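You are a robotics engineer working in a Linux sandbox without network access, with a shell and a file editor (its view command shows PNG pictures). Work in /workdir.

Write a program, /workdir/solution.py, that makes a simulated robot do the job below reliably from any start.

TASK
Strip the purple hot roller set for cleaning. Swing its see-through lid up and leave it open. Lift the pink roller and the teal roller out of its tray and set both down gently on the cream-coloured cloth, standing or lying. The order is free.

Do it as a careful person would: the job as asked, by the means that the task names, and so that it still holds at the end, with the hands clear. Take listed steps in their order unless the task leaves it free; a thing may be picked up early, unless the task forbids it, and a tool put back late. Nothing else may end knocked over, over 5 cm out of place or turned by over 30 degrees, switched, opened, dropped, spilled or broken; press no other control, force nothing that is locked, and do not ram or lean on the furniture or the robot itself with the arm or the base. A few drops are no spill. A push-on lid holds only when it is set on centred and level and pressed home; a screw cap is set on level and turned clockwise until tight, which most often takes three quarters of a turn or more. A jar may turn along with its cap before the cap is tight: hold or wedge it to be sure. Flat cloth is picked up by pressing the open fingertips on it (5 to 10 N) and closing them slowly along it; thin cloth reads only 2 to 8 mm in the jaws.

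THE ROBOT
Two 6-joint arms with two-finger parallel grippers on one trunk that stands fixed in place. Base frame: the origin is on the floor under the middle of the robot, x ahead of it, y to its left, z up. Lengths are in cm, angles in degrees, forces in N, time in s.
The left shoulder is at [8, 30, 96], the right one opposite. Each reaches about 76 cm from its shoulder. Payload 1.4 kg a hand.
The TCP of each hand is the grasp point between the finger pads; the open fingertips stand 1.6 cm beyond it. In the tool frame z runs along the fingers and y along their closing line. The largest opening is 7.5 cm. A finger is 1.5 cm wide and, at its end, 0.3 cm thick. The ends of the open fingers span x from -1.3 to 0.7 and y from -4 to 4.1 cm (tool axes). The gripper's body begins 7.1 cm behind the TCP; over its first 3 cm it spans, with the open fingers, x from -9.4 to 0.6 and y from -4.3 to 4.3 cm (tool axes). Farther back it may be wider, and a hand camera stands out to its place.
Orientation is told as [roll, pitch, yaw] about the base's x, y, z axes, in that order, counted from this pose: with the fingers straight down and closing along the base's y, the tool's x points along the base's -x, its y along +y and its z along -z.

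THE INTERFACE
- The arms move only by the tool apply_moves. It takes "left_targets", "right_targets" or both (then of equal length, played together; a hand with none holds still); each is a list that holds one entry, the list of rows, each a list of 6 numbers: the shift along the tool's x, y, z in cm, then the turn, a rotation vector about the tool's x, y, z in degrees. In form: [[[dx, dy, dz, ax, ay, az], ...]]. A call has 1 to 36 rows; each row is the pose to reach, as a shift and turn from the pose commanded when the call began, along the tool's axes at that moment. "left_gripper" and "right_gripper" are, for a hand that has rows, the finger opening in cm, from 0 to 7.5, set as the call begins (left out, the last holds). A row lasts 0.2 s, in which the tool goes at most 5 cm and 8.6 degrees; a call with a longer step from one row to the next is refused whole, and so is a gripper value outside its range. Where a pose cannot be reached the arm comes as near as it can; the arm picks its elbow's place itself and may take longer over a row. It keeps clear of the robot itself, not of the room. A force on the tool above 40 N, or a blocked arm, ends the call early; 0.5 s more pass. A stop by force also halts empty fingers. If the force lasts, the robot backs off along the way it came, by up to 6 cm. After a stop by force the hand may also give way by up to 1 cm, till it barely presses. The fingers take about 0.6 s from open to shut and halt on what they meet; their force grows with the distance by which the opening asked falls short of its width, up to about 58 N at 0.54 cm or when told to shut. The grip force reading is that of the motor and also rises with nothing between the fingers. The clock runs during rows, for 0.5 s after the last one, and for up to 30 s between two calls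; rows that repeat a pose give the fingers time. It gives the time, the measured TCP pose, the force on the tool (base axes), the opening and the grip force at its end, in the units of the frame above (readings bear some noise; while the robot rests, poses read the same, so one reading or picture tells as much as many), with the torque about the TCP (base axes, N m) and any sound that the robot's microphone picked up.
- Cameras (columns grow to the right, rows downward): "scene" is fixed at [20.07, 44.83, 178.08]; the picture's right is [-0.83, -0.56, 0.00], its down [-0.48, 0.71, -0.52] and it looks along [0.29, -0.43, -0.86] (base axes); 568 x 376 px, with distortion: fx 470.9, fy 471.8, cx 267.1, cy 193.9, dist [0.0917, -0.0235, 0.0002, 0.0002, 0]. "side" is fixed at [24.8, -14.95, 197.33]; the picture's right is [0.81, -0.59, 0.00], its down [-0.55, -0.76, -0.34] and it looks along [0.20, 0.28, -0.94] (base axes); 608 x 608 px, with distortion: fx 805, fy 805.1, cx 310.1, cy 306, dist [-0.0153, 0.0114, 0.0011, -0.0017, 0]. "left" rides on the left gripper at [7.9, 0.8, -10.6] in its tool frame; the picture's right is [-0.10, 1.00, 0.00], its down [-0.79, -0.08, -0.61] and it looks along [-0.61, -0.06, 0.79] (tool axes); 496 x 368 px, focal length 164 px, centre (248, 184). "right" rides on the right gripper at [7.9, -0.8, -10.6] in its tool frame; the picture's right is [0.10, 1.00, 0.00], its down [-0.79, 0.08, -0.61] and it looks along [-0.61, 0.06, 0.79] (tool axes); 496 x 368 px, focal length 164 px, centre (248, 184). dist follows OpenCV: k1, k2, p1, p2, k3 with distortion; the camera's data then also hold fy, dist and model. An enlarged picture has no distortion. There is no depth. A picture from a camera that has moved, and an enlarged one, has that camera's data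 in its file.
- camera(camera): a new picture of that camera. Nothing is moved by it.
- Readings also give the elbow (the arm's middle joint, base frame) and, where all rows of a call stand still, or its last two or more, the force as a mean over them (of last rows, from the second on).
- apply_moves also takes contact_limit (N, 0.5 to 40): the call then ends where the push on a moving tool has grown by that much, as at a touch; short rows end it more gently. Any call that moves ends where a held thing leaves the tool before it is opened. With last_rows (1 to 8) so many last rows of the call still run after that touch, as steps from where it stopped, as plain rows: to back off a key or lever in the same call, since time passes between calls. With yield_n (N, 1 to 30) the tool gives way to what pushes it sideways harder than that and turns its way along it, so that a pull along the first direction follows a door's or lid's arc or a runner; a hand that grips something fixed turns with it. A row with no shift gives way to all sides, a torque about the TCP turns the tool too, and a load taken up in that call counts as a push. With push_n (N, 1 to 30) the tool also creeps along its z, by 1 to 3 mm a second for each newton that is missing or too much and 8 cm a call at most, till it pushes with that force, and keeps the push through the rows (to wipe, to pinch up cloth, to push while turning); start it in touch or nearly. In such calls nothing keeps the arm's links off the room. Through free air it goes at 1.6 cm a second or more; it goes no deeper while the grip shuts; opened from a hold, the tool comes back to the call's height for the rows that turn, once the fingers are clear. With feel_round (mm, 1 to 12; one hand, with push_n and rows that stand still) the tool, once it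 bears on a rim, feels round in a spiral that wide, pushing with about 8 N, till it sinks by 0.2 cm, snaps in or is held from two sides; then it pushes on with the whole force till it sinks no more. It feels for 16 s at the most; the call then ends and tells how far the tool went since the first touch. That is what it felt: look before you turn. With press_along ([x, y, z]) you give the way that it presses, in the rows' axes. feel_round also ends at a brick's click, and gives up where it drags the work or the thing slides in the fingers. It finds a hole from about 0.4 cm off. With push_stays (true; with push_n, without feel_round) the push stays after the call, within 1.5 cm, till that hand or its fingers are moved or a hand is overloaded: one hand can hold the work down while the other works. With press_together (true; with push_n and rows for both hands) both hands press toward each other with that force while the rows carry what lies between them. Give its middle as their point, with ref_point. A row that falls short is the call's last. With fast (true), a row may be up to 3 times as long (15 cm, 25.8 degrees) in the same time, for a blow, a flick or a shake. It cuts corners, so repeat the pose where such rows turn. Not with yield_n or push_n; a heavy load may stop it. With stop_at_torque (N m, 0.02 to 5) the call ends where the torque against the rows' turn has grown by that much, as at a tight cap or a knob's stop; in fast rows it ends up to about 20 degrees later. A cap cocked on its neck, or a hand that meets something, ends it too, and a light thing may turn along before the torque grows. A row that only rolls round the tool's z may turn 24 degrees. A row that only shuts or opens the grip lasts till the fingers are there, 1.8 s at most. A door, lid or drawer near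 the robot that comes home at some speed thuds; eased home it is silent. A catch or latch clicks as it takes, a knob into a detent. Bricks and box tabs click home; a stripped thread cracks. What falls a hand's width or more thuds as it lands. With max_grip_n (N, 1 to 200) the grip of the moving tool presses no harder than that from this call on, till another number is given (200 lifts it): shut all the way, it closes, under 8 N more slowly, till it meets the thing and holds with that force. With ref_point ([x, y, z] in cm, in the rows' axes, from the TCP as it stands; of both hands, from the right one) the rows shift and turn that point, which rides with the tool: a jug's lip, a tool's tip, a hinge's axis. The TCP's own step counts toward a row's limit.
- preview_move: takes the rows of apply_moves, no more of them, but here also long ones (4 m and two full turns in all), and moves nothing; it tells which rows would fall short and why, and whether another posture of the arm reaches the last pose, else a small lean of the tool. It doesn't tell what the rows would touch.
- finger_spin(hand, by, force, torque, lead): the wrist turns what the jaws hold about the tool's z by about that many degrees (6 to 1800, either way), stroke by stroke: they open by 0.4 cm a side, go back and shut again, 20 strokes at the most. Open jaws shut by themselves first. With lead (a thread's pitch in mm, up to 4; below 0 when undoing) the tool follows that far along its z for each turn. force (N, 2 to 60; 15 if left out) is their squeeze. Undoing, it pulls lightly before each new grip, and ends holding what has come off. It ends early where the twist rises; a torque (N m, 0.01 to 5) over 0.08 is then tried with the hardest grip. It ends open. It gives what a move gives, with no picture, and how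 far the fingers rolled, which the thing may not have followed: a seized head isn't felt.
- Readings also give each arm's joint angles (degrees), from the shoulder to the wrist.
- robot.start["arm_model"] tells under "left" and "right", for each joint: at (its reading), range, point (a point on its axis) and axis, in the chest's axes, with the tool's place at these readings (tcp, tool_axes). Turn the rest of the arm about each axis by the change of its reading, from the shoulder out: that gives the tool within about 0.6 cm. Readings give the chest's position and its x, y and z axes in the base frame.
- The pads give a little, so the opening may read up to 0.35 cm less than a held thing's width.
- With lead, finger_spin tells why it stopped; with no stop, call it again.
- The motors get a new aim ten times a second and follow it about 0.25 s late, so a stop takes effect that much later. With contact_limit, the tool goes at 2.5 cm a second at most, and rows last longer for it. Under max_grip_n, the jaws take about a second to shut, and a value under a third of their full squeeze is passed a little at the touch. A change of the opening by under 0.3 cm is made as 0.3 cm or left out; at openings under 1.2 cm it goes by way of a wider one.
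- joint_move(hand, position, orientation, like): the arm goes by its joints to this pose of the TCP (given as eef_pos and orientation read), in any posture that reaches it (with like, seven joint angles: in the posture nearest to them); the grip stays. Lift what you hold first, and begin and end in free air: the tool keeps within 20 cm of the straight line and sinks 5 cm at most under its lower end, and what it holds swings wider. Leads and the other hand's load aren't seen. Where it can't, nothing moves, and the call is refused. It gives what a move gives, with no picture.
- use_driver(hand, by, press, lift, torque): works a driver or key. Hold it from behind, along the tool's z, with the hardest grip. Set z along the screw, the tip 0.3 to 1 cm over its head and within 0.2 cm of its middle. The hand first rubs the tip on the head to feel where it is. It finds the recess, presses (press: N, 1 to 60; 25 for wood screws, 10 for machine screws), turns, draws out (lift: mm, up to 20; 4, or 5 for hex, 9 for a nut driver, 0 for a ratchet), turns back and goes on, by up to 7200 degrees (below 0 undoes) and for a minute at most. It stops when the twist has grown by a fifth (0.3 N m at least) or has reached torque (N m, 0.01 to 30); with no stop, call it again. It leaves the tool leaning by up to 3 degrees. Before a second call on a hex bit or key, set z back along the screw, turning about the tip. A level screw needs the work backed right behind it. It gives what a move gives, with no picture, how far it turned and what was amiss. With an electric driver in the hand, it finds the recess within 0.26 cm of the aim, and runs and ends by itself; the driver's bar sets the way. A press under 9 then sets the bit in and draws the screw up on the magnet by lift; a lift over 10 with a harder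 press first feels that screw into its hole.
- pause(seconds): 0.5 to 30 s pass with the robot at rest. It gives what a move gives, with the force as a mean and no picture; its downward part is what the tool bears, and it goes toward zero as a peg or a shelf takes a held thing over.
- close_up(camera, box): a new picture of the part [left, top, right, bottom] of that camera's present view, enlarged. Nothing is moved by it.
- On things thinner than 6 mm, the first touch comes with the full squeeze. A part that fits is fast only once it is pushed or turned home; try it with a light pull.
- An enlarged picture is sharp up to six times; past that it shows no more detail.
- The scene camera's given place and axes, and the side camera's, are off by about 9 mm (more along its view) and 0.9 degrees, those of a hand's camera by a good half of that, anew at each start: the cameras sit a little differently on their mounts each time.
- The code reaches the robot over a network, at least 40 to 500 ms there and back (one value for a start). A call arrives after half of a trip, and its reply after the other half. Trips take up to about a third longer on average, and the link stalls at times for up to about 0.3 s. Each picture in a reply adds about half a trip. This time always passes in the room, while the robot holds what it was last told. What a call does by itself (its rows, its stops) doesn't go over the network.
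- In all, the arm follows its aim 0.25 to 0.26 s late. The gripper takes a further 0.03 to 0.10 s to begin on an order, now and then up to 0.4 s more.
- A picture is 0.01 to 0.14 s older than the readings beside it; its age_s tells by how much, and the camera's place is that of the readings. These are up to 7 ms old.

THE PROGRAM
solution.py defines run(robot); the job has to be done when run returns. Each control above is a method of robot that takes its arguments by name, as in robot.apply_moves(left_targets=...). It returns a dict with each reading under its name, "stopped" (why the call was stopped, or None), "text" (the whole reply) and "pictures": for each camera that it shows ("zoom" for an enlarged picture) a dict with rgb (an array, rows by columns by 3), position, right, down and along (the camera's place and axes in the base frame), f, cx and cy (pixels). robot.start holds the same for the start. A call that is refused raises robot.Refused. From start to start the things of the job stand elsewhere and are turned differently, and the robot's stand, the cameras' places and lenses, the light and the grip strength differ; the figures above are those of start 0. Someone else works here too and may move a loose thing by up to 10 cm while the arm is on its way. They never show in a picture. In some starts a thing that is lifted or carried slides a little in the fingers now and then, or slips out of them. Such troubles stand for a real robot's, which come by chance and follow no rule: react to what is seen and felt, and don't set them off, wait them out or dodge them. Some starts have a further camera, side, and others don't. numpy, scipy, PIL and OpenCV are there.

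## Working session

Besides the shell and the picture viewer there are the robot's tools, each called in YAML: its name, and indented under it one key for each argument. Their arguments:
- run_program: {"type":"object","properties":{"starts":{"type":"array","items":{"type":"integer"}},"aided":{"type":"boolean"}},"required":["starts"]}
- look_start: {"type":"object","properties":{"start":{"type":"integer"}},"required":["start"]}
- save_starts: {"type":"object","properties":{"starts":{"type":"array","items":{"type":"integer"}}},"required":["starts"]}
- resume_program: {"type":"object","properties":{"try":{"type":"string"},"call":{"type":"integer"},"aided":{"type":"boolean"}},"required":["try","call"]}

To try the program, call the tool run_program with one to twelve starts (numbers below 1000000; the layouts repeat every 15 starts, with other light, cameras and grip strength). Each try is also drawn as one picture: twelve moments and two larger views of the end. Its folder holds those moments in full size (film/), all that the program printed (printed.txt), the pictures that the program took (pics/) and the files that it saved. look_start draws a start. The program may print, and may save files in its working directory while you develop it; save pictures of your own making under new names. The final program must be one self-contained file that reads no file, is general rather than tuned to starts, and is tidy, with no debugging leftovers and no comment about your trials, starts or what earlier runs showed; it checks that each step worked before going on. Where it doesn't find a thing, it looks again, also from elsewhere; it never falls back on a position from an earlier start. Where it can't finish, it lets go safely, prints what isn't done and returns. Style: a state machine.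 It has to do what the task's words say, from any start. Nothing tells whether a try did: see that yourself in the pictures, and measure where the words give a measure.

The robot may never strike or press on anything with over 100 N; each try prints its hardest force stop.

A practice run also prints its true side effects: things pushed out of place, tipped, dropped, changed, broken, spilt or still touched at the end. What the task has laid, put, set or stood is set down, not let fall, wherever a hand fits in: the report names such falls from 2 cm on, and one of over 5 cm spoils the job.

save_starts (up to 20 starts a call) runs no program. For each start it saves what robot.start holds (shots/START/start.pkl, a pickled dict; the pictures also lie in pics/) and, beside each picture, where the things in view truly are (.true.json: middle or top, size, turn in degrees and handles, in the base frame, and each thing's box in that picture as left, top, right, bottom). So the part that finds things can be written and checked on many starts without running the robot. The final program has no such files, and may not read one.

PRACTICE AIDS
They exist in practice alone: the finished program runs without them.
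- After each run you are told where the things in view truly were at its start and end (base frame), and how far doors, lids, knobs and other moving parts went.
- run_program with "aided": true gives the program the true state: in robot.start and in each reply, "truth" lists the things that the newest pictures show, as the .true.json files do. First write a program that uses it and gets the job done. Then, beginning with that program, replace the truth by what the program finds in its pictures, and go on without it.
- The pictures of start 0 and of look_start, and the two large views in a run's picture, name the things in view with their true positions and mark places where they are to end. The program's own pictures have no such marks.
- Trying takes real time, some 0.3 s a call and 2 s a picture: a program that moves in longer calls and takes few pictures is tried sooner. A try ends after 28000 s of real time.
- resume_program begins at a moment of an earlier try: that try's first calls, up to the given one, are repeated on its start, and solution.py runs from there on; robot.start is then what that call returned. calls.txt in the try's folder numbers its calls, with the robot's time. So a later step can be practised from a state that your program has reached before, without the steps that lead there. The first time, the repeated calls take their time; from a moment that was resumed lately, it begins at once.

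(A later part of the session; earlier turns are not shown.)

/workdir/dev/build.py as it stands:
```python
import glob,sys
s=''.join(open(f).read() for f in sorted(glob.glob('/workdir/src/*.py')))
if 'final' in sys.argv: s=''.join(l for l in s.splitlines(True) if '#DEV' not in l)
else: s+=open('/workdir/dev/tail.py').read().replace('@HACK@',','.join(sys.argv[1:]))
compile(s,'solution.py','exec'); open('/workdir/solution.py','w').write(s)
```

```bash
cd /workdir && python3 dev/build.py final && sed -n 1,480p solution.py
```

```text
import enum
import itertools

import cv2
import numpy as np
from scipy import ndimage
from scipy.spatial.transform import Rotation

UP = np.array([0.0, 0.0, 1.0])


# ---------------------------------------------------------------- geometry

def unit(v):
    v = np.asarray(v, float)
    return v / (np.linalg.norm(v, axis=-1, keepdims=True) + 1e-12)


def turn(rotvec_deg):
    return cv2.Rodrigues(np.radians(np.asarray(rotvec_deg, float)))[0]


def rotvec(matrix):
    return Rotation.from_matrix(matrix).as_rotvec(degrees=True)


def tool_axes(roll, pitch, yaw):
    return Rotation.from_euler("xyz", [roll, pitch, yaw], degrees=True).as_matrix() @ np.diag([-1.0, 1.0, -1.0])


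def heading(v):
    return float(np.degrees(np.arctan2(v[1], v[0])))


def box_points(lo, hi, radius=0.0):
    """Points whose convex hull is a box with rounded edges."""
    signs = np.array(list(itertools.product((-1, 1), repeat=3)), float)
    lo, hi = np.array(lo, float), np.array(hi, float)
    core = (lo + hi) / 2 + signs * ((hi - lo) / 2 - radius)
    if not radius:
        return core
    ways = unit([w for w in itertools.product((0, 1), repeat=3) if any(w)])
    return (core[:, None] + radius * signs[:, None] * ways).reshape(-1, 3)


def box_distance(points, lo, hi):
    """Signed distance of points from an axis-aligned box."""
    d = np.maximum(np.array(lo) - points, points - np.array(hi))
    return np.linalg.norm(np.maximum(d, 0), axis=-1) + np.minimum(d.max(-1), 0)


def ray_meets(starts, end, lo, hi):
    """Whether the lines from starts to end pass through an axis-aligned box."""
    way = end - starts + 1e-9
    a, b = (np.array(lo) - starts) / way, (np.array(hi) - starts) / way
    return np.maximum(np.minimum(a, b).max(-1), 0) < np.minimum(np.maximum(a, b).min(-1), 1)


class Pose:
    """A rigid placement: axes R (as columns) and origin p."""

    def __init__(self, p=(0, 0, 0), R=np.eye(3)):
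        self.p, self.R = np.array(p, float), np.array(R, float)

    def __matmul__(self, other):
        return Pose(self.at(other.p), self.R @ other.R)

    def at(self, points):
        return np.asarray(points, float) @ self.R.T + self.p

    def local(self, points):
        return (np.asarray(points, float) - self.p) @ self.R

    def inverse(self):
        return Pose(-self.R.T @ self.p, self.R.T)

    def shifted(self, shift):
        return Pose(self.p + shift, self.R)

    def nudged(self, x, about=(0, 0, 0)):
        """Shifted by x[:3] and turned by x[3:6] about a local point, both in the outer axes."""
        R = turn(x[3:6]) @ self.R
        return Pose(self.at(about) + x[:3] - R @ np.asarray(about, float), R)

    def toward(self, other, share):
        return Pose(self.p + share * (other.p - self.p), self.R @ turn(share * rotvec(self.R.T @ other.R)))


def climb(score, start, steps, rounds=4):
    """Pattern search for a maximum; the steps are halved in each round."""
    x, steps = np.array(start, float), np.array(steps, float)
    best = score(x)
    for _ in range(rounds):
        for _ in range(25):
            origin = x
            for i, sign in itertools.product(np.flatnonzero(steps), (1, -1)):
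                trial = x.copy()
                trial[i] += sign * steps[i]
                value = score(trial)
                if value > best:
                    x, best = trial, value
            if x is origin:
                break
            value = score(2 * x - origin)
            if value > best:
                x, best = 2 * x - origin, value
        steps /= 2
    return x, best


# ---------------------------------------------------------------- pictures

class View:
    """A picture with its camera, its colour maps and the part that the robot hides."""

    def __init__(self, picture):
        u, _, vt = np.linalg.svd(np.column_stack([picture["right"], picture["down"], picture["along"]]))
        self.pose = Pose(picture["position"], u @ vt)
        self.focal = np.array([picture["f"], picture.get("fy", picture["f"])], float)
        self.centre = np.array([picture["cx"], picture["cy"]], float) - 0.5
        self.dist = np.array(picture["dist"], float) if picture.get("dist") is not None else np.zeros(5)
        self.rgb = cv2.GaussianBlur(np.asarray(picture["rgb"], np.float32), (0, 0), 0.9)
        self.shape = self.rgb.shape[:2]
        r, g, b = np.moveaxis(self.rgb, -1, 0)
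        self.light = (r + g + b) / 3
        self.warmth = (r - b) / (r + g + b + 30)
        self.magenta = (r + b - 2 * g) / (r + g + b + 30)
        self.magenta -= np.clip(np.percentile(self.magenta, 25) + 0.005, -0.04, 0.025)
        self.reference = np.median(self.warmth) - 0.06, 0.7 * np.median(self.light)
        self.hidden = np.zeros(self.shape, bool)

    def project(self, points):
        c = self.pose.local(points)
        xy = np.clip(c[..., :2] / np.maximum(c[..., 2:], 0.3), -20, 20)
        if self.dist.any():
            k1, k2, p1, p2, k3 = self.dist
            x, y = xy[..., 0], xy[..., 1]
            r2 = np.minimum(x * x + y * y, 1.0)
            k = 1 + r2 * (k1 + r2 * (k2 + r2 * k3))
            xy = np.stack([x * k + 2 * p1 * x * y + p2 * (r2 + 2 * x * x),
                           y * k + 2 * p2 * x * y + p1 * (r2 + 2 * y * y)], -1)
        return xy * self.focal + self.centre

    def rays(self, pixels):
        xy = (np.asarray(pixels, float).reshape(-1, 2) - self.centre) / self.focal
        if self.dist.any():
            xy = cv2.undistortPoints(xy[:, None], np.eye(3), self.dist)[:, 0]
        return unit(np.c_[xy, np.ones(len(xy))] @ self.pose.R.T).reshape(np.shape(pixels)[:-1] + (3,))

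    def at_height(self, pixels, z):
        rays = self.rays(pixels)
        return self.pose.p + rays * (z - self.pose.p[2]) / np.minimum(rays[..., 2:], -1e-3)

    def pixels_per_cm(self, point):
        return self.focal[0] / max(self.pose.local(point)[2], 1.0)

    def sample(self, image, pixels, outside=0.0):
        uv = np.asarray(pixels, float)
        return ndimage.map_coordinates(image, [uv[..., 1], uv[..., 0]], float, order=1, cval=outside)

    def silhouette(self, solids, shrink=1):
        """Mask of convex solids, each given by its points."""
        mask = np.zeros((self.shape[0] // shrink, self.shape[1] // shrink), np.uint8)
        for points in solids:
            points = points[self.pose.local(points)[:, 2] > 1.0]
            if len(points) > 2:
                corners = np.round(((self.project(points) + 0.5) / shrink - 0.5) * 8).astype(np.int32)
                cv2.fillConvexPoly(mask, cv2.convexHull(corners), 1, cv2.LINE_8, 3)
        return mask

    def coverage(self, likeness, shrink):
        """A score of solids: the likeness (-1 to 1) summed over their visible silhouette."""
        size = (self.shape[1] // shrink, self.shape[0] // shrink)
        small = cv2.resize((likeness * ~self.hidden).astype(np.float32)[:size[1] * shrink, :size[0] * shrink],
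                           size, interpolation=cv2.INTER_AREA)
        return lambda solids: float((small * self.silhouette(solids, shrink)).sum()) * shrink ** 2


def fit_edges(view, channel, outline, spread, reaches, contrast, blocked=None):
    """Fit a model's outline to the edges where channel falls outward.

    outline(x) gives points, outward normals and a mask of those to use; spread is the prior's
    deviation of each parameter. Returns x and which points met an edge or could have.
    """
    spread = np.array(spread, float)
    x = np.zeros(len(spread))
    blocked = view.hidden if blocked is None else blocked | view.hidden
    for reach in reaches:
        points, normals, usable = outline(x)
        uv = view.project(points)
        out = unit(view.project(points + 0.05 * normals) - uv)
        offsets = np.arange(-reach - 2.0, reach + 2.1, 0.5)
        lines = uv[:, None] + offsets[:, None] * out[:, None]
        side = out[:, None, ::-1] * [1, -1]
        profile = np.mean([view.sample(channel, lines + k * side) for k in (-1.5, 0, 1.5)], 0)
        clear = view.sample(blocked, lines, 1.0) < 0.01
        clear = clear[:, :-8] & clear[:, 4:-4] & clear[:, 8:]
        fall = (profile[:, 1:-7] - profile[:, 7:-1]) * clear
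        offsets = offsets[4:-4]
        peak = np.argmax(fall * np.exp(-0.5 * (offsets / (reach + 1.0)) ** 2), 1)
        near = np.abs(offsets - offsets[peak, None]) <= 1.5
        strength = fall[np.arange(len(peak)), peak]
        mass = np.maximum(fall - 0.6 * strength[:, None], 0) * near + 1e-9
        gap = (mass * offsets).sum(1) / mass.sum(1)
        usable = usable & clear[:, len(offsets) // 2]
        trust = usable * np.clip(strength / contrast - 0.4, 0, 1)
        slope = np.column_stack([((view.project(outline(x + 0.01 * s)[0]) - uv) * out).sum(1) / 0.01
                                 for s in np.diag(spread)])
        step = np.zeros(len(x))
        for width in (reach, reach / 2, max(reach / 4, 1.0), max(reach / 4, 1.0)):
            weight = trust / (1 + ((gap - slope @ step) / width) ** 2) ** 2 / 2
            normal = slope.T @ (slope * weight[:, None]) + np.eye(len(x))
            step = np.linalg.solve(normal, slope.T @ (gap * weight) - x / spread)
        x = x + step * spread
    met = (trust > 0.3) & (np.abs(gap - slope @ step) < 2.0)
    return x, met, usable


def blobs(mask, least):
    """Pixel coordinates of each connected part of a mask, largest first."""
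    count, labels, stats, _ = cv2.connectedComponentsWithStats(mask.astype(np.uint8))
    order = sorted(range(1, count), key=lambda i: -stats[i, cv2.CC_STAT_AREA])
    return [np.argwhere(labels == i)[:, ::-1] for i in order if stats[i, cv2.CC_STAT_AREA] >= least]


# ---------------------------------------------------------------- the roller set

# Its own frame: origin on the counter under its middle, x toward the hinge, z up.
BODY = ((-7.0, -11.0, 0.7), (7.0, 11.0, 6.1), 1.0)
LID = ((-6.5, -10.5, 5.7), (6.5, 10.5, 12.85), 0.5)
TAB = ((-8.3, -2.5, 6.6), (-6.5, 2.5, 7.2), 0.25)
TRAY = ((-6.1, -10.1, 6.1), (6.1, 10.1, 8.5))
WALLS = (((-6.1, -10.1, 6.1), (-5.8, 10.1, 8.5)), ((5.8, -10.1, 6.1), (6.1, 10.1, 8.5)),
         ((-6.1, -10.1, 6.1), (6.1, -9.8, 8.5)), ((-6.1, 9.8, 6.1), (6.1, 10.1, 8.5)))
LID_WALLS = (((-6.5, -10.5, 6.1), (-6.2, 10.5, 12.9)), ((6.2, -10.5, 6.1), (6.5, 10.5, 12.9)),
             ((-6.5, -10.5, 6.1), (6.5, -10.2, 12.9)), ((-6.5, 10.2, 6.1), (6.5, 10.5, 12.9)),
             ((-6.5, -10.5, 12.5), (6.5, 10.5, 12.9)))
SWITCH = ((-8.8, -7.6, 1.0), (-7.0, -5.4, 5.4))
PLATE = ((-7.7, 1.0), (-5.45, 5.4))
LETTERING = ((0.05, 2.68), (6.0, 3.67))
HINGE = np.array([6.7, 0.0, 6.2])
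BLUR_SHIFT = 0.85


def box_edges(lo, hi, radius, spacing=0.6):
    """Samples along the edges of a rounded box: axis point, direction, the two faces' normals, radius."""
    lo, hi, rows = np.array(lo) + radius, np.array(hi) - radius, []
    for i, j, k in ((0, 1, 2), (1, 2, 0), (2, 0, 1)):
        count = max(1, int((hi[i] - lo[i]) / spacing))
        for t, sj, sk in itertools.product((np.arange(count) + 0.5) / count, (-1, 1), (-1, 1)):
            point = np.where([(axis == j and sj > 0) or (axis == k and sk > 0) for axis in range(3)], hi, lo)
            point[i] += t * (hi[i] - lo[i])
            rows.append(np.r_[point, np.eye(3)[i], sj * np.eye(3)[j], sk * np.eye(3)[k], radius])
    return np.array(rows)


def mark_edges(lo, hi, spacing=0.3):
    """Samples round a pale rectangle on the set's front, with normals that point into it."""
    rows = []
    for i in (0, 1):
        count = int((hi[i] - lo[i]) / spacing)
        for t, (level, sign) in itertools.product((np.arange(count) + 0.5) / count, ((lo, 1), (hi, -1))):
            point = np.r_[BODY[0][0], level]
            point[1 + i] = lo[i] + t * (hi[i] - lo[i])
            rows.append(np.r_[point, np.eye(3)[1 + i], np.tile(sign * np.eye(3)[2 - i], 2), 0.0])
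    return np.array(rows)


def edge_outline(edges, pose, eye):
    """Where these edges form the outline for an eye: points, outward normals and a mask."""
    point, way, a, b = edges[:, :12].reshape(-1, 4, 3).transpose(1, 0, 2)
    normal = unit(np.cross(way, point - pose.local(eye)))
    normal *= np.sign((normal * (a + b)).sum(1))[:, None]
    shown = np.minimum((normal * a).sum(1), (normal * b).sum(1)) >= 0
    return pose.at(point + edges[:, 12:] * normal), normal @ pose.R.T, shown


class Case:
    """The roller set: where it stands, how far its lid is open, and the share of its edges that a fit met."""

    body_points, lid_points, tray_points = box_points(*BODY), box_points(*LID), box_points(*TRAY)
    body_edges, lid_edges, tab_edges = box_edges(*BODY), box_edges(*LID), box_edges(*TAB, 0.15)
    front_edges = np.vstack([mark_edges(*PLATE), mark_edges(*LETTERING)])

    def __init__(self, pose, angle, quality=0.0):
        self.pose, self.angle, self.quality = pose, float(angle), quality
        swing = turn([0, angle, 0])
        self.lid = pose @ Pose(HINGE - swing @ HINGE, swing)

    @property
    def yaw(self):
        return heading(self.pose.R[:, 1]) - 90

    def nudged(self, x):
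        return Case(self.pose.nudged(x, (-4, 0, 5)), self.angle + x[6])

    def solids(self):
        return [self.pose.at(self.body_points), self.lid.at(self.lid_points)]

    def outline(self, eye):
        parts = [edge_outline(self.body_edges, self.pose, eye), edge_outline(self.lid_edges, self.lid, eye),
                 edge_outline(self.tab_edges, self.lid, eye), edge_outline(self.front_edges, self.pose, eye)]
        return [np.concatenate(column) for column in zip(*parts)]

    def hides(self, eye, points):
        """Whether the set stands between an eye and points."""
        return np.any([ray_meets(frame.local(points), frame.local(eye), *box[:2]) for frame, box in
                       [(self.lid, LID), (self.pose, BODY)] + [(self.pose, wall) for wall in WALLS]], 0)

    def distance(self, points):
        here, at_lid = self.pose.local(points), self.lid.local(points)
        return np.min([box_distance(here, *box[:2]) for box in (BODY, SWITCH) + WALLS]
                      + [box_distance(at_lid, *box[:2]) for box in LID_WALLS + (TAB,)], 0)

    def in_tray(self, points):
        return box_distance(self.pose.local(points)[..., :2], TRAY[0][:2], TRAY[1][:2]) < 0


def purple(view):
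    return np.clip((view.magenta - 0.055) / 0.03, -1, 1)


def purple_pixels(view):
    patches = blobs((purple(view) > 0) & ~view.hidden, 150)
    return np.vstack([patch for patch in patches if len(patch) > 0.1 * len(patches[0])]) if patches else None


def refine_case(view, case, spread):
    """The set, fitted to its edges in a picture."""
    eye, scale = view.pose.p, view.pixels_per_cm(case.pose.at((-4, 0, 5)))
    part = np.repeat(range(4), [len(e) for e in (Case.body_edges, Case.lid_edges, Case.tab_edges, Case.front_edges)])
    facing = unit(case.pose.local(eye) - (-7, 0, 3))[0] < -0.3 and scale > 6
    body = view.silhouette([case.pose.at(np.vstack([Case.body_points, Case.tray_points]))])
    lid = view.silhouette([case.lid.at(Case.lid_points), case.pose.at(Case.tray_points)])
    points, normals, shown = case.outline(eye)
    beyond = view.project(points + 0.7 * normals)[None]
    shown &= np.choose(part, [view.sample(lid, beyond)[0] < 0.5, view.sample(body, beyond)[0] < 0.5,
                              facing, facing])

    def outline(x):
        points, normals, _ = case.nudged(x).outline(eye)
        return points - normals * BLUR_SHIFT / scale, normals, shown

    reaches = [max(3.0, np.round(scale * cm)) for cm in (0.7, 0.5, 0.3, 0.2, 0.2)]
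    x, met, usable = fit_edges(view, view.magenta, outline, spread, reaches, 0.04)
    fitted = case.nudged(x)
    return Case(fitted.pose, fitted.angle, met.sum() / max(usable.sum(), 60))


def match_case(view, guesses, spread, least=0.5):
    """Slide guesses of the set onto the purple in a picture and fit the best one's edges.

    spread tells how far its place, axes and lid angle may be off. Returns None unless the least
    share of its edges is met.
    """
    seen = purple_pixels(view)
    if seen is None or not guesses:
        return None
    cover, spread, ray = view.coverage(purple(view), 2), np.array(spread, float), view.rays(seen.mean(0))
    steep = ray[2] < -0.5
    ways = np.eye(7)
    ways[:3, 2] = ray / ray[2] if steep else UP
    steps = np.minimum(spread / 2, [1, 1, 4 if steep else 1, 3, 3, 8, 10]) * (spread > 0.5)

    def slide(guess, onto_purple):
        middle = np.mean([solid.mean(0) for solid in guess.solids()], 0)
        on_ray = view.at_height(seen.mean(0), middle[2]) if steep else \
            view.pose.p + ray * np.linalg.norm(middle - view.pose.p)
        start = np.r_[(on_ray - middle) * onto_purple, 0, 0, 0, 0]

        def score(x):
            x = start + ways @ x
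            return cover(guess.nudged(x).solids()) / len(seen) - 0.002 * np.sum((x / spread) ** 2)

        best, value = climb(score, np.zeros(7), steps)
        return value, guess.nudged(start + ways @ best)

    slid = [slide(guess, onto_purple) for guess in guesses for onto_purple in (False, True)]
    fits = [refine_case(view, case, spread) for case in (max(slid, key=lambda found: found[0])[1], guesses[0])]
    case = max(fits, key=lambda fit: fit.quality)
    return case if case.quality > least else None


def first_guesses(view):
    """Shut sets that face the robot, as far from the camera as the size of the purple suggests."""
    seen = purple_pixels(view)
    if seen is None:
        return []
    ray = view.rays(seen.mean(0))
    area = np.abs(ray) @ [22 * 12, 14 * 12, 22 * 14]
    middle = view.pose.p + ray * view.focal[0] * np.sqrt(0.9 * area / len(seen))
    return [Case(Pose(middle - 6.5 * UP, turn(yaw * UP)), 0) for yaw in (-40, 0, 40)]


# ---------------------------------------------------------------- the arms

# Sections of a finger in tool axes: z, x of its slanted edge, thickness. Its other edge is straight.
FINGER = np.array([(1.8, -0.7, 0.08), (0.8, -1.6, 0.3), (-0.4, -2.47, 0.5), (-1.4, -3.1, 0.73),
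                   (-2.3, -3.7, 1.13), (-3.2, -4.3, 1.5), (-4.3, -6.0, 1.97), (-5.4, -9.4, 2.4)])
FINGER_EDGE = 0.6
PALM = ((-9.6, -6.6, -9.5), (0.9, 6.6, -5.6))
WIDE_OPEN = 7.5
SAG = np.array([0.0, 0.0, 0.5])


def finger_sections(opening, side, play=0.0):
    """Corners of each section of one finger: inner and outer at the straight edge, then at the slanted one."""
    z, slant, thickness = FINGER.T
    inner, outer = side * (opening / 2 + 0.07 - play), side * (opening / 2 + 0.07 + play + thickness)
    corners = [(FINGER_EDGE + play, inner), (FINGER_EDGE + play, outer), (slant - play, inner), (slant - play, outer)]
    return np.stack([np.column_stack(np.broadcast_arrays(x, y, z + play)) for x, y in corners], 1)


def finger_edges(opening):
    """Samples along the fingers' outline as their own camera sees it."""
    rows = []
    for side in (-1, 1):
        corners = finger_sections(opening, side)[:-1]
        for line, outward in ((np.vstack([corners[0, 0], corners[:, 2]]), -side), (corners[:, 1], side)):
            rows += [np.r_[a + t * (b - a), unit(b - a), 0, outward, 0, 0, outward, 0, 0]
                     for a, b in zip(line, line[1:]) for t in (0.15, 0.5, 0.85)]
    return np.array(rows)


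def hand_solids(opening):
    pieces = [box_points(*PALM)]
    for side in (-1, 1):
        corners = finger_sections(opening, side, 0.15)
        pieces += [corners[i:i + 2].reshape(-1, 3) for i in range(len(corners) - 1)]
    return pieces


def hand_spheres(opening):
    """Centres and radii of spheres that cover the outside of fingers, palm, wrist and camera."""
    fingers = np.vstack([finger_sections(opening, side) for side in (-1, 1)])
    fingers = np.concatenate([fingers, (fingers[:, :2] + fingers[:, 2:]) / 2], 1).reshape(-1, 3)
    palm = np.array(list(itertools.product((-9.0, -4.0, 0.2), np.linspace(-5.5, 5.5, 7), (-6.4, -9.0))))
    wrist = [(-4.4, 0, z) for z in (-11, -14, -17, -20)]
    stalk = [(x, 0, -12.4) for x in (1, 3.5, 6)]
    camera = [(8.9, y, -12.2) for y in (-0.8, 0.8)]
    parts = ((fingers, 0.1), (palm, 0.6), (wrist, 3.0), (stalk, 1.0), (camera, 1.9))
    return np.vstack([p for p, _ in parts]), np.concatenate([[r] * len(p) for p, r in parts])


def fit_mount(view, mount, opening):
    """Where the hand camera truly sits on the tool, from the fingers in its picture; None if unclear."""
    view.pose, edges = mount, finger_edges(opening)
    points, normals, _ = edge_outline(edges, Pose(), mount.p)
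    out = 2 * unit(view.project(points + 0.05 * normals) - view.project(points))
    across = np.arange(-1.2, 1.21, 0.1)
    shifts = np.array(list(itertools.product(across, across, np.arange(-2.4, 2.41, 0.3)))) @ mount.R.T
    uv = view.project(points - shifts[:, None])
    outside, inside = view.sample(view.light, uv + out, 50), view.sample(view.light, uv - out, 50)
    shift = shifts[np.argmax(np.clip((outside - inside) / (outside + inside + 10), -0.2, 0.25).sum(1))]

    def tool(x):
        return Pose(-shift).nudged(x, mount.p + shift)

    x, met, _ = fit_edges(view, -np.sqrt(view.light), lambda x: edge_outline(edges, tool(x), mount.p),
                          [0.5, 0.5, 0.5, 0.3, 0.3, 0.3], (4, 3, 3), 1.0)
    return tool(x).inverse() @ mount if met.mean() > 0.6 else None


class Chain:
    """An arm's joints, to tell which poses it reaches."""

    def __init__(self, start, side):
        model = start["arm_model"][side]
        chest = Pose(start["chest position"], np.array(start["chest axes"]).T)
        self.real = real = np.linalg.norm(model["axis"], axis=1) > 0.5
        self.home, self.limits = np.array(model["at"])[real], np.array(model["range"])[real]
        self.points, self.axes = chest.at(model["point"])[real], unit(model["axis"])[real] @ chest.R.T
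        self.tool = chest @ Pose(model["tcp"], np.array(model["tool_axes"]).T)
        self.shoulder, self.solved = self.points[0], self.home

    def forward(self, angles):
        link, points, axes = Pose(), [], []
        for point, axis, angle in zip(self.points, self.axes, angles - self.home):
            points.append(link.at(point))
            axes.append(link.R @ axis)
```

```bash
cd /workdir && sed -n 480,1000p solution.py
```

```text
            axes.append(link.R @ axis)
            swing = turn(axis * angle)
            link = link @ Pose(point - swing @ point, swing)
        return link @ self.tool, np.array(points), np.array(axes)

    def reaches(self, goal):
        for angles in (self.solved, self.home):
            before = np.inf
            for _ in range(30):
                tool, points, axes = self.forward(angles)
                error = np.r_[goal.p - tool.p, 20 * cv2.Rodrigues(goal.R @ tool.R.T)[0].ravel()]
                size = np.linalg.norm(error)
                if size < 0.1:
                    self.solved = angles
                    return True
                if abs(size - before) < 0.01:
                    break
                slope, before = np.vstack([np.cross(axes, tool.p - points).T, 20 * axes.T]), size
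                step = np.degrees(np.linalg.solve(slope.T @ slope + 3 * np.eye(len(angles)), slope.T @ error))
                step *= min(1.0, 25 / np.abs(step).max())
                angles = np.clip(angles + step, self.limits[:, 0] + 2, self.limits[:, 1] - 2)
        return False


class Setback(Exception):
    """A step did not work."""


class Arm:
    """One arm, moved in the frame of the scene.

    drift and bend turn its readings into the true tool pose, as last seen through its camera;
    trim is how far its command has to lie from the pose that it is to rest at.
    """

    def __init__(self, robot, side):
        self.robot, self.side, self.reading = robot, side, robot.start
        self.sign = 1 if side == "left" else -1
        self.chain = Chain(robot.start, side)
        self.drift, self.bend, self.trim, self.aim = np.zeros(3), np.eye(3), np.r_[SAG, 0, 0, 0], self.read
        self.whole = View(robot.start["pictures"][side])
        self.given_mount, self.mounts = self.read.inverse() @ self.whole.pose, []
        self.registered = False

    @property
    def read(self):
        return Pose(self.reading[self.side + "_eef_pos"], tool_axes(*self.reading[self.side + "_orientation"]))

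    @property
    def pose(self):
        return Pose(self.read.p + self.drift, self.read.R @ self.bend)

    @property
    def opening(self):
        return self.reading[self.side + "_width"]

    @property
    def mount(self):
        if not self.mounts:
            return self.given_mount
        places = np.array([mount.p for mount in self.mounts])
        return self.mounts[np.argmin(np.linalg.norm(places - places[:, None], axis=2).sum(1))]

    def as_read(self, pose):
        return Pose(pose.p - self.drift, pose.R @ self.bend.T)

    def correct(self, true_pose):
        self.drift, self.bend, self.registered = true_pose.p - self.read.p, self.read.R.T @ true_pose.R, True

    def backed(self, distance):
        return self.pose.shifted(-distance * self.pose.R[:, 2])

    def bearing(self, point):
        return heading(point - self.chain.shoulder)

    def reaches(self, pose, spare=1.0):
        goal = self.as_read(pose)
        return self.chain.reaches(goal.shifted(SAG + spare * unit(goal.p - self.chain.shoulder + 20 * UP)))

    def eased(self, pose, tool_point=(0, 0, 0), spare=1.0):
        """The pose, leant forward about tool_point as far as the arm needs to reach it; None if it cannot."""
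        while pose.R[2, 2] < 0:
            if self.reaches(pose, spare):
                return pose
            pose = pose.nudged(np.r_[0, 0, 0, -2 * pose.R[:, 1]], tool_point)
        return None

    def leaning(self, point, lean, yaw, tool_point=(0, 0, 0), spare=1.0):
        axes = tool_axes(0, -lean, yaw)
        return self.eased(Pose(point - axes @ np.asarray(tool_point, float), axes), tool_point, spare)

    def solids(self):
        """Convex pieces that cover the arm and its hand."""
        angles = np.array(self.reading[self.side + "_joint angles"])[self.chain.real]
        joints = np.vstack([self.chain.forward(angles)[1], self.read.at([(-4.4, 0, -8), (8.9, 0, -12.2)])])
        ball = box_points((-5, -5, -5), (5, 5, 5), 5.0)
        return ([np.vstack([a + ball, b + ball]) for a, b in zip(joints, joints[1:])]
                + [self.read.at(box_points((-10, -7, -9), (2, 7, 3)))])

    def send(self, aims, **options):
        for first in range(0, len(aims), 36):
            part = aims[first:first + 36]
            rows = [np.r_[self.aim.local(aim.p), rotvec(self.aim.R.T @ aim.R)].tolist() for aim in part]
            self.reading = self.robot.apply_moves(**{self.side + "_targets": [rows]}, **options)
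            self.aim = part[-1]
            if self.reading["stopped"] or "out of reach" in self.reading["text"]:
                self.trim = np.r_[SAG, 0, 0, 0]
                self.aim = self.read.nudged(self.trim)
                raise Setback(f"the {self.side} arm stopped: {self.reading['stopped'] or 'out of reach'}")

    def move(self, goals, step=3.0, rest=1, opening=None):
        """Go through poses in straight lines, at step cm a row."""
        aims = [self.aim]
        for goal in goals:
            last, aim = aims[-1], self.as_read(goal).nudged(self.trim)
            count = max(np.linalg.norm(aim.p - last.p) / step,
                        np.linalg.norm(rotvec(last.R.T @ aim.R)) / min(7.0, 3 * step), 1)
            aims += [last.toward(aim, share) for share in np.linspace(0, 1, int(np.ceil(count)) + 1)[1:]]
        self.send(aims[1:] + aims[-1:] * rest, **({} if opening is None else {self.side + "_gripper": opening}))

    def path(self, goals, spacing=2.5):
        """Poses along straight lines through the goals, on which the hand leans as its reach demands."""
        poses = []
        for last, goal in zip([self.pose] + goals, goals):
            shares = np.linspace(0, 1, int(np.linalg.norm(goal.p - last.p) / spacing) + 2)[1:]
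            poses += [self.eased(pose, spare=0.3) or pose for pose in (last.toward(goal, share) for share in shares)]
        return poses

    def travel(self, goals, step=3.0, opening=None):
        self.trim = np.r_[SAG, 0, 0, 0]
        self.move(self.path(goals), step, opening=opening)

    def error(self, goal):
        return np.r_[goal.p - self.pose.p, rotvec(goal.R @ self.pose.R.T)]

    def settle(self, goal, tolerance=0.25, tries=4):
        """Trim the command until the soft arm rests at the goal."""
        tolerance, most = np.r_[np.ones(3) * tolerance, 2.5, 2.5, 2.5], np.repeat([2.5, 5], 3)
        for _ in range(tries):
            error = self.error(goal)
            if np.all(np.abs(error) < tolerance):
                break
            self.trim = np.clip(self.trim + 0.9 * error * (np.abs(error) > tolerance / 2), -most, most)
            self.move([goal], 1.0)

    def grip(self, force):
        self.send([self.aim] * 10, **{self.side + "_gripper": 0.0}, max_grip_n=force)

    def release(self, opening):
        self.send([self.aim] * 4, **{self.side + "_gripper": opening})

    def frame(self, points):
        """The box of the hand camera's picture that shows these points and the fingers."""
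        self.whole.pose = self.pose @ self.mount
        fingers = [self.pose.at(finger_sections(self.opening, side)[:5].reshape(-1, 3)) for side in (-1, 1)]
        uv, size = self.whole.project(np.vstack([points] + fingers)), np.array(self.whole.shape[::-1])
        lo, hi = np.maximum(uv.min(0) - 20, 0), np.minimum(uv.max(0) + 20, size)
        extent = size * np.clip(((hi - lo) / size).max(), 0.5, 1.0)
        corner = np.clip((lo + hi - extent) / 2, 0, size - extent)
        return [int(v) for v in np.r_[corner, corner + extent]]

    def look(self, points=None):
        """A picture from the hand, enlarged to the given points."""
        if points is None:
            view = View(self.robot.camera(camera=self.side)["pictures"][self.side])
        else:
            view = View(self.robot.close_up(camera=self.side, box=self.frame(points))["pictures"]["zoom"])
        if len(self.mounts) < 3 and self.opening > 5.5:
            self.mounts += filter(None, [fit_mount(view, self.given_mount, self.opening)])
        view.pose = self.pose @ self.mount
        view.hidden = view.silhouette([self.pose.at(solid) for solid in hand_solids(self.opening)]) > 0
        return view


# ---------------------------------------------------------------- rollers and cloth

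ROLLER_RADIUS, ROLLER_WAIST, ROLLER_LENGTH = 1.55, 1.42, 6.0
ROLLER_SHIFT = {"teal": 0.6, "pink": 0.1}
CLOTH_SIDE = 26


def ramp(value, width):
    return np.clip(value / width, -1, 1)


def balance(view, case):
    """Measure warmth and shade from the set's own purple, which takes the light's cast out of a picture."""
    body = (view.silhouette(case.solids()[:1]) > 0) & (view.magenta > 0.12) & ~view.hidden
    if body.sum() > 100:
        view.reference = np.median(view.warmth[body]), np.median(view.light[body])
    return view


def roller_likeness(view, colour):
    """1 where a pixel has this roller's colour or lies in its bore, 0 where the other may hide it, else -1."""
    warmth, shade = view.warmth - view.reference[0], np.log((view.light + 10) / (view.reference[1] + 10))
    teal = np.minimum(ramp(-0.09 - view.magenta, 0.06), ramp(-0.13 - warmth, 0.06))
    pink = np.minimum(ramp(view.magenta - 0.075, 0.04),
                      ramp(warmth + 0.25 * view.magenta + 0.04 * shade - 0.065, 0.025))
    pink = np.maximum(pink, np.minimum(ramp(view.rgb[..., 0] - 232, 10), ramp(view.magenta - 0.045, 0.012)))
    own, other = (teal, pink) if colour == "teal" else (pink, teal)
    bore = ndimage.binary_fill_holes(own > 0.5) & (own <= 0.5)
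    return np.where(bore, 1.0, np.where(other > 0, 0.0, own))


class Roller:
    def __init__(self, colour, middle, axis):
        self.colour, self.middle, self.axis = colour, np.array(middle, float), unit(axis)

    @property
    def standing(self):
        return abs(self.axis[2]) > 0.7

    def carried(self, pose):
        return Roller(self.colour, pose.at(self.middle), pose.R @ self.axis)

    def clamped(self):
        """The roller, given in tool axes, as the shutting fingers centre and align it."""
        by_its_ends = abs(self.axis[1]) > 0.7
        return Roller(self.colour, self.middle * (1, 0, 1), self.axis * ((0, 1, 0) if by_its_ends else (1, 0, 1)))

    def points(self):
        a = unit(np.cross(self.axis, (0.6, 0.8, 0.1)))
        angles = np.linspace(0, 2 * np.pi, 12, endpoint=False)[:, None]
        ring = ROLLER_RADIUS * (np.cos(angles) * a + np.sin(angles) * np.cross(self.axis, a))
        return np.vstack([self.middle + ring + t * self.axis for t in np.linspace(-3, 3, 5)])

    def distance(self, points):
        along = (points - self.middle) @ self.axis
        across = np.linalg.norm(points - self.middle - along[..., None] * self.axis, axis=-1)
        return box_distance(np.stack([along, across], -1), (-3, -9), (3, ROLLER_RADIUS))

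    def outline(self, eye):
        """Points round its silhouette and their outward normals."""
        sight = unit(self.middle - eye)
        side = unit(np.cross(self.axis, sight))
        deep = np.cross(side, self.axis)
        points = [self.middle + t * self.axis + s * ROLLER_WAIST * side
                  for s in (-1, 1) for t in np.linspace(-2.3, 2.3, 14)]
        normals = [s * side for s in (-1, 1) for _ in range(14)]
        for s, angle in itertools.product((-1, 1), np.radians(np.linspace(-50, 50, 7))):
            end = self.middle + 3 * s * self.axis
            far = np.sign(s * self.axis @ (eye - end)) or 1
            points.append(end + ROLLER_RADIUS * (np.sin(angle) * side + far * np.cos(angle) * deep))
            normals.append(s * self.axis)
        return np.array(points), np.array(normals)


def roller_evidence(view, likeness, case, middles, axis, other):
    """For rollers at these places: how well the picture agrees (-1 to 1), and how much of each it shows."""
    eye = view.pose.p
    sight = unit(middles - eye)
    side = unit(np.cross(axis, sight))
    long = np.cross(sight, side)
    foreshortened = np.abs(sight @ axis)[:, None]
    half = 3 * np.sqrt(1 - foreshortened ** 2) + ROLLER_RADIUS * foreshortened
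    t, s = np.array(list(itertools.product((-0.9, -0.45, 0, 0.45, 0.9), (-1.0, 0, 1.0)))).T
    inside = middles[:, None] + (3 * t)[:, None] * axis + s[:, None] * side[:, None]
    t, s = np.array(list(itertools.product((-0.7, 0, 0.7), (-2.1, 2.1))) + [(-1.2, 0), (1.2, 0)]).T
    outside = middles[:, None] + (half * t)[..., None] * long[:, None] + s[:, None] * side[:, None]
    covered = view.hidden.astype(np.float32)
    uv = view.project(inside)
    shown = (view.sample(covered, uv, 1.0) < 0.5) & ~case.hides(eye, inside)
    if other is not None:
        behind = np.linalg.norm(middles - eye, axis=1) > np.linalg.norm(other.middle - eye)
        shown &= ~(behind[:, None] & (view.sample(view.silhouette([other.points()]), uv) > 0.5))
    around = np.maximum(view.sample(likeness, view.project(outside), -1.0), 0).mean(1)
    return (view.sample(likeness, uv) * shown).mean(1) - 1.5 * around * shown.mean(1), shown.mean(1)


def find_roller(colour, views, case, other=None, last=None):
    """Search tray and counter for the place, standing or lying, that the pictures agree on best.

    Away from the set, on which they are aligned, they may differ a little about the place.
    Returns how well they agree (0 to 1) and the roller.
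    """
    likeness = [roller_likeness(view, colour) for view in views]
    x, y = np.mgrid[-30:20:0.5, -55:45:0.5]
    feet = case.pose.at(np.stack([x, y, 0 * x], -1))
    in_tray = case.in_tray(feet)
    feet[..., 2] += np.where(in_tray, TRAY[0][2], 0.2)
    hint = np.any([(view.sample(like, view.project(feet + rise * UP), -1.0) > 0.3)
                   for view, like in zip(views, likeness) for rise in (1.5, 3)], 0)
    hint &= case.distance(feet + 1.5 * UP) > 0.9

    def tolerant(values):
        grid = np.full(x.shape, -1.0)
        grid[hint] = values
        nearby = np.where(in_tray, ndimage.maximum_filter(grid, 3), ndimage.maximum_filter(grid, 7))
        return 0.8 * nearby[hint] + 0.2 * values

    best = (0, None)
    for axis in [UP] + [turn(way * UP)[0] for way in range(0, 180, 15)] if hint.any() else []:
        middles = feet[hint] + UP * (3 if axis[2] else ROLLER_RADIUS)
        agreed, shown = 0, 0.3
        for view, like in zip(views, likeness):
            evidence, share = roller_evidence(view, like, case, middles, axis, other)
            agreed, shown = agreed + tolerant(evidence), shown + tolerant(share)
        values = agreed / shown - (case.distance(middles + [[[-2]], [[2]]] * axis).min(0) < 0.3)
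        close = np.linalg.norm(middles - middles[np.argmax(values)], axis=1) < 2
        roller = Roller(colour, np.average(middles, 0, np.maximum(values - values.max() + 0.25, 0) * close), axis)
        unmoved = last is not None and np.linalg.norm(last.middle - roller.middle) < 2 and abs(last.axis @ axis) > 0.9
        best = max(best, (values.max() - 0.08 * (not roller.standing) + 0.15 * unmoved, roller), key=lambda b: b[0])
    return best


def slide_roller(view, roller, case, other, reach):
    """The roller, moved along its support by up to reach to where a picture shows it."""
    steps = np.linspace(-reach, reach, 13)
    shifts = np.array(list(itertools.product(steps, steps, [0])))
    agreed, _ = roller_evidence(view, roller_likeness(view, roller.colour), case, roller.middle + shifts,
                                roller.axis, other)
    return roller.carried(Pose(shifts[np.argmax(agreed - 0.1 * np.linalg.norm(shifts, axis=1))]))


def refine_roller(view, roller, case, spread, other=None):
    """Fit a roller's edges in a near picture; returns it and the share of edges met (None if hidden)."""
    eye, scale = view.pose.p, view.pixels_per_cm(roller.middle)
    channel = -view.magenta if roller.colour == "teal" else view.magenta + view.warmth
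    blocked = None
    if other is not None and np.linalg.norm(other.middle - eye) < np.linalg.norm(roller.middle - eye):
        blocked = view.silhouette([other.points()]) > 0
    points, _ = roller.outline(eye)
    shown = ~case.hides(eye, points - 0.3 * UP)

    def moved(x):
        return Roller(roller.colour, roller.middle + x[:3], turn(x[3:6]) @ roller.axis)

    def outline(x):
        points, normals = moved(x).outline(eye)
        return points + normals * (x[6] - ROLLER_SHIFT[roller.colour] / scale), normals, shown

    reaches = [max(3.0, np.round(scale * cm)) for cm in (0.9, 0.5, 0.3, 0.2)]
    x, met, usable = fit_edges(view, channel, outline, [*spread, 0.06], reaches, 0.05, blocked)
    return moved(x), met.sum() / usable.sum() if usable.sum() >= 8 else None


def cloth_evidence(view, case, places):
    """For places on the counter: cream (1), something else (-1) or not seen (0)."""
    ring = np.array([p for p in itertools.product(range(-18, 12, 2), range(-20, 21, 2), [0])
                     if 3 < box_distance(np.array(p), *BODY[:2]) < 11])

    def sampled(points):
        uv = view.project(points)
        shown = (view.sample(view.hidden.astype(np.float32), uv, 1.0) < 0.5) & ~case.hides(view.pose.p, points)
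        return shown, [view.sample(image, uv) for image in (view.warmth, view.magenta, view.light)]

    shown, colours = sampled(case.pose.at(ring))
    if shown.sum() < 20:
        return np.zeros(places.shape[:-1])
    wood = shown & (colours[0] >= np.median(colours[0][shown]))
    bare = [np.median(colour[wood]) for colour in colours]
    shown, (warmth, magenta, light) = sampled(places)
    shown = shown * np.clip((unit(view.pose.p - places)[..., 2] - 0.15) / 0.2, 0, 1)
    return shown * np.min([ramp(bare[0] - 0.045 - warmth, 0.02), ramp(warmth - bare[0] + 0.14, 0.02),
                           ramp(0.04 - np.abs(magenta - bare[1]), 0.015), ramp(light / bare[2] - 0.6, 0.3)], 0)


def find_cloth(views, case, last=None):
    """The pose of the cream square on the counter; None if it is not seen.

    Given where it was last, it is taken to lie there unless it is seen clearly better close by.
    """
    x, y = np.mgrid[-45:45, -75:65]
    places = case.pose.at(np.stack([x, y, 0 * x], -1))
    evidence = np.sum([cloth_evidence(view, case, places) for view in views], 0)
    evidence = np.clip(evidence, -1, 1).astype(np.float32)
    away = np.linalg.norm(places - last.p, axis=-1) if last else np.zeros(x.shape)
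    offsets = np.stack(np.mgrid[-24:25, -24:25], -1)
    value, middle, best_yaw = -1, None, None
    for yaw in range(-45, 45, 3):
        depth = -box_distance(offsets @ turn(yaw * UP)[:2, :2], [-CLOTH_SIDE / 2] * 2, [CLOTH_SIDE / 2] * 2)
        inner, border = depth > 0.5, (depth < -0.5) & (depth > -4)
        score = cv2.filter2D(evidence, -1, inner / inner.sum() - 0.5 * border / border.sum(),
                             borderType=cv2.BORDER_CONSTANT)
        score = np.where((np.abs(x) <= 20) & (away < 13), score - 0.1 * (away > 2.5), -1)
        if score.max() > value:
            value, middle, best_yaw = score.max(), np.unravel_index(np.argmax(score), score.shape), yaw
    if value < (0.4 if last else 0.75) or (last and away[middle] <= 2.5):
        return last
    return Pose(places[middle], turn((case.yaw + best_yaw) * UP))


# ---------------------------------------------------------------- the scene, and plans within it

COLOURS = ("teal", "pink")


class Scene:
    """What is known of the counter. All places are told relative to the set as it was found."""

    def __init__(self, robot, arms):
        self.robot, self.arms = robot, arms
        self.case, self.cloth, self.rollers = None, None, {}
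        self.corrections = {name: Pose() for name in ("scene", "side") if name in robot.start["pictures"]}
        self.aligned = set()

    @property
    def floor(self):
        return self.case.pose.p[2] + 0.2

    def other(self, colour):
        return next((roller for name, roller in self.rollers.items() if name != colour), None)

    def on_cloth(self, roller):
        return np.abs(self.cloth.local(roller.middle)[:2]).max() < CLOTH_SIDE / 2 - 3

    def fixed_views(self):
        views = {}
        for name, correction in self.corrections.items():
            views[name] = view = View(self.robot.camera(camera=name)["pictures"][name])
            view.hidden = view.silhouette([solid for arm in self.arms for solid in arm.solids()]) > 0
            view.pose = correction @ view.pose
        return views

    def align(self, views, found):
        """Correct the fixed cameras that found the set, so that they see it at its known place."""
        for name in self.corrections:
            if found.get(name):
                change = self.case.pose @ found[name].pose.inverse()
                self.corrections[name], views[name].pose = change @ self.corrections[name], change @ views[name].pose
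                self.aligned.add(name)
        return [balance(views[name], self.case) for name in sorted(self.aligned) if name in views]

    def find_case(self, views, tilt):
        found = {name: match_case(view, first_guesses(view), [20, 20, 30, tilt, tilt, 30, 0.3], 0.65)
                 for name, view in views.items()}
        best = max(filter(None, found.values()), key=lambda case: case.quality, default=None)
        if best:
            self.case = Case(Pose(best.pose.p, turn(best.yaw * UP)), 0)
            self.align(views, found)
        return best is not None

    def overview(self):
        """Pictures of the fixed cameras, aligned on the set, whose place and lid angle they update."""
        views = self.fixed_views()
        guesses = [Case(self.case.pose, angle) for angle in (self.case.angle, 0, 45, 90)]
        found = {name: match_case(view, guesses, [6, 6, 0.5, 0.5, 0.5, 10, 10], 0.6) for name, view in views.items()}
        best, pose = max(filter(None, found.values()), key=lambda case: case.quality, default=None), self.case.pose
        if best:
            if np.linalg.norm(best.pose.p - pose.p) > 4.5 or abs(best.yaw - self.case.yaw) > 5:
                pose = Pose(np.r_[best.pose.p[:2], pose.p[2]], turn(best.yaw * UP))
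                for arm in self.arms:
                    arm.registered = False
            self.case = Case(pose, best.angle, best.quality) if best.quality > 0.75 else Case(pose, self.case.angle)
        return self.align(views, found)

    def register(self, arm, whole=False):
        """Look at the set from the hand and learn where the hand truly is; returns the picture."""
        view = arm.look(None if whole else np.vstack(self.case.solids()))
        shift, twist, jump = (1.2, 2, 2.5) if arm.registered else (4, 4, 7)
        swing = 0.3 if self.case.angle < 3 else 8 if whole else 1
        seen = match_case(view, [self.case], [shift] * 3 + [twist] * 3 + [swing])
        if seen is None or np.linalg.norm(seen.pose.p - self.case.pose.p) > jump:
            arm.registered = False
            raise Setback("the hand does not see the set where it was")
        arm.correct(self.case.pose @ seen.pose.inverse() @ arm.pose)
        for other in self.arms:
            other.drift = other.drift if other.registered else arm.drift
        self.case, view.pose = Case(self.case.pose, seen.angle), arm.pose @ arm.mount
        return balance(view, self.case)

    def find_rollers(self, fixed, near):
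        """Find the rollers in all pictures together, or else in the fixed cameras' alone, which are newer."""
        for colour in COLOURS:
            last = self.rollers.pop(colour, None)
            for views in (fixed + near, fixed):
                value, roller = find_roller(colour, views, self.case, self.other(colour), last)
                if value > 0.45:
                    self.rollers[colour] = roller
                    break

    def clearance(self, poses, opening, held=None, skip=None):
        """For each tool pose, the least gap between the hand, with what it holds, and the things."""
        centres, radii = hand_spheres(opening)
        if held is not None:
            centres, radii = np.vstack([centres, held.points()]), np.r_[radii, np.zeros(len(held.points()))]
        points = np.array([pose.at(centres) for pose in poses])
        gaps = [self.case.distance(points), points[..., 2] - self.floor]
        gaps += [roller.distance(points) for colour, roller in self.rollers.items() if colour != skip]
        return (np.min(gaps, 0) - radii).min(1)

    def route(self, arm, goal, opening=None, held=None):
        """Goals that lead to this one round and over the things, as directly as is safe."""
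        start, skip = arm.pose, held.colour if held else None
        opening = max(arm.opening, opening or 0)
        back = -start.R[:, 2] * [1, 1, 0]
        wanted = min(2.0, self.clearance([start, goal], opening, held, skip).min() - 0.1)
        options = []
        for rise, retreat, over in itertools.product((0, 4, 8), (0, 5, 10), (False, True)):
            via = start.shifted(retreat * back + UP * (rise + over * max(0, goal.p[2] - start.p[2])))
            goals = [via] * bool(rise or retreat or over) + [goal.shifted(UP * (via.p[2] - goal.p[2]))] * over + [goal]
            gap = self.clearance(arm.path(goals, 1.5), opening, held, skip).min()
            options.append((gap, goals))
            if gap >= wanted:
                break
        gap, goals = max(options, key=lambda option: option[0])
        if gap < min(wanted, 0.0) - 0.3:
            raise Setback("no free way for the hand")
        return goals

    def plan_set_down(self, arm, held, opening):
        """The best score and tool pose to rest a held roller (in tool axes) on the cloth; None if there is none."""
        steps = np.linspace(-6, 6, 7)
        spots = self.cloth.at(list(itertools.product(steps, steps, [0.2])))
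        worth = -0.12 * np.maximum(np.abs(self.cloth.local(spots)[:, :2]).max(1) - 4, 0)
        other = self.other(held.colour)
        if other is not None:
            apart = np.linalg.norm((spots - other.middle)[:, :2], axis=1)
            worth -= 0.3 * np.maximum(8 - apart, 0) + 0.04 * np.maximum(apart.max() - apart - 4, 0) * (apart.min() > 8)

        def badness(lean):
            axes = tool_axes(0, -lean, 0)
            slope = np.degrees(np.arcsin(min(1.0, abs(axes[2] @ held.axis))))
            centres, radii = hand_spheres(opening)
            gap = (centres[-2:] @ axes[2] - radii[-2:]).min() - (held.points() @ axes[2]).min()
            return 0.05 * min(90 - slope, slope) + max(1.5 - gap, 0) ** 2 / 2

        options = []
        for lean in sorted(range(0, 76, 3), key=badness)[:4]:
            cost = badness(lean)
```

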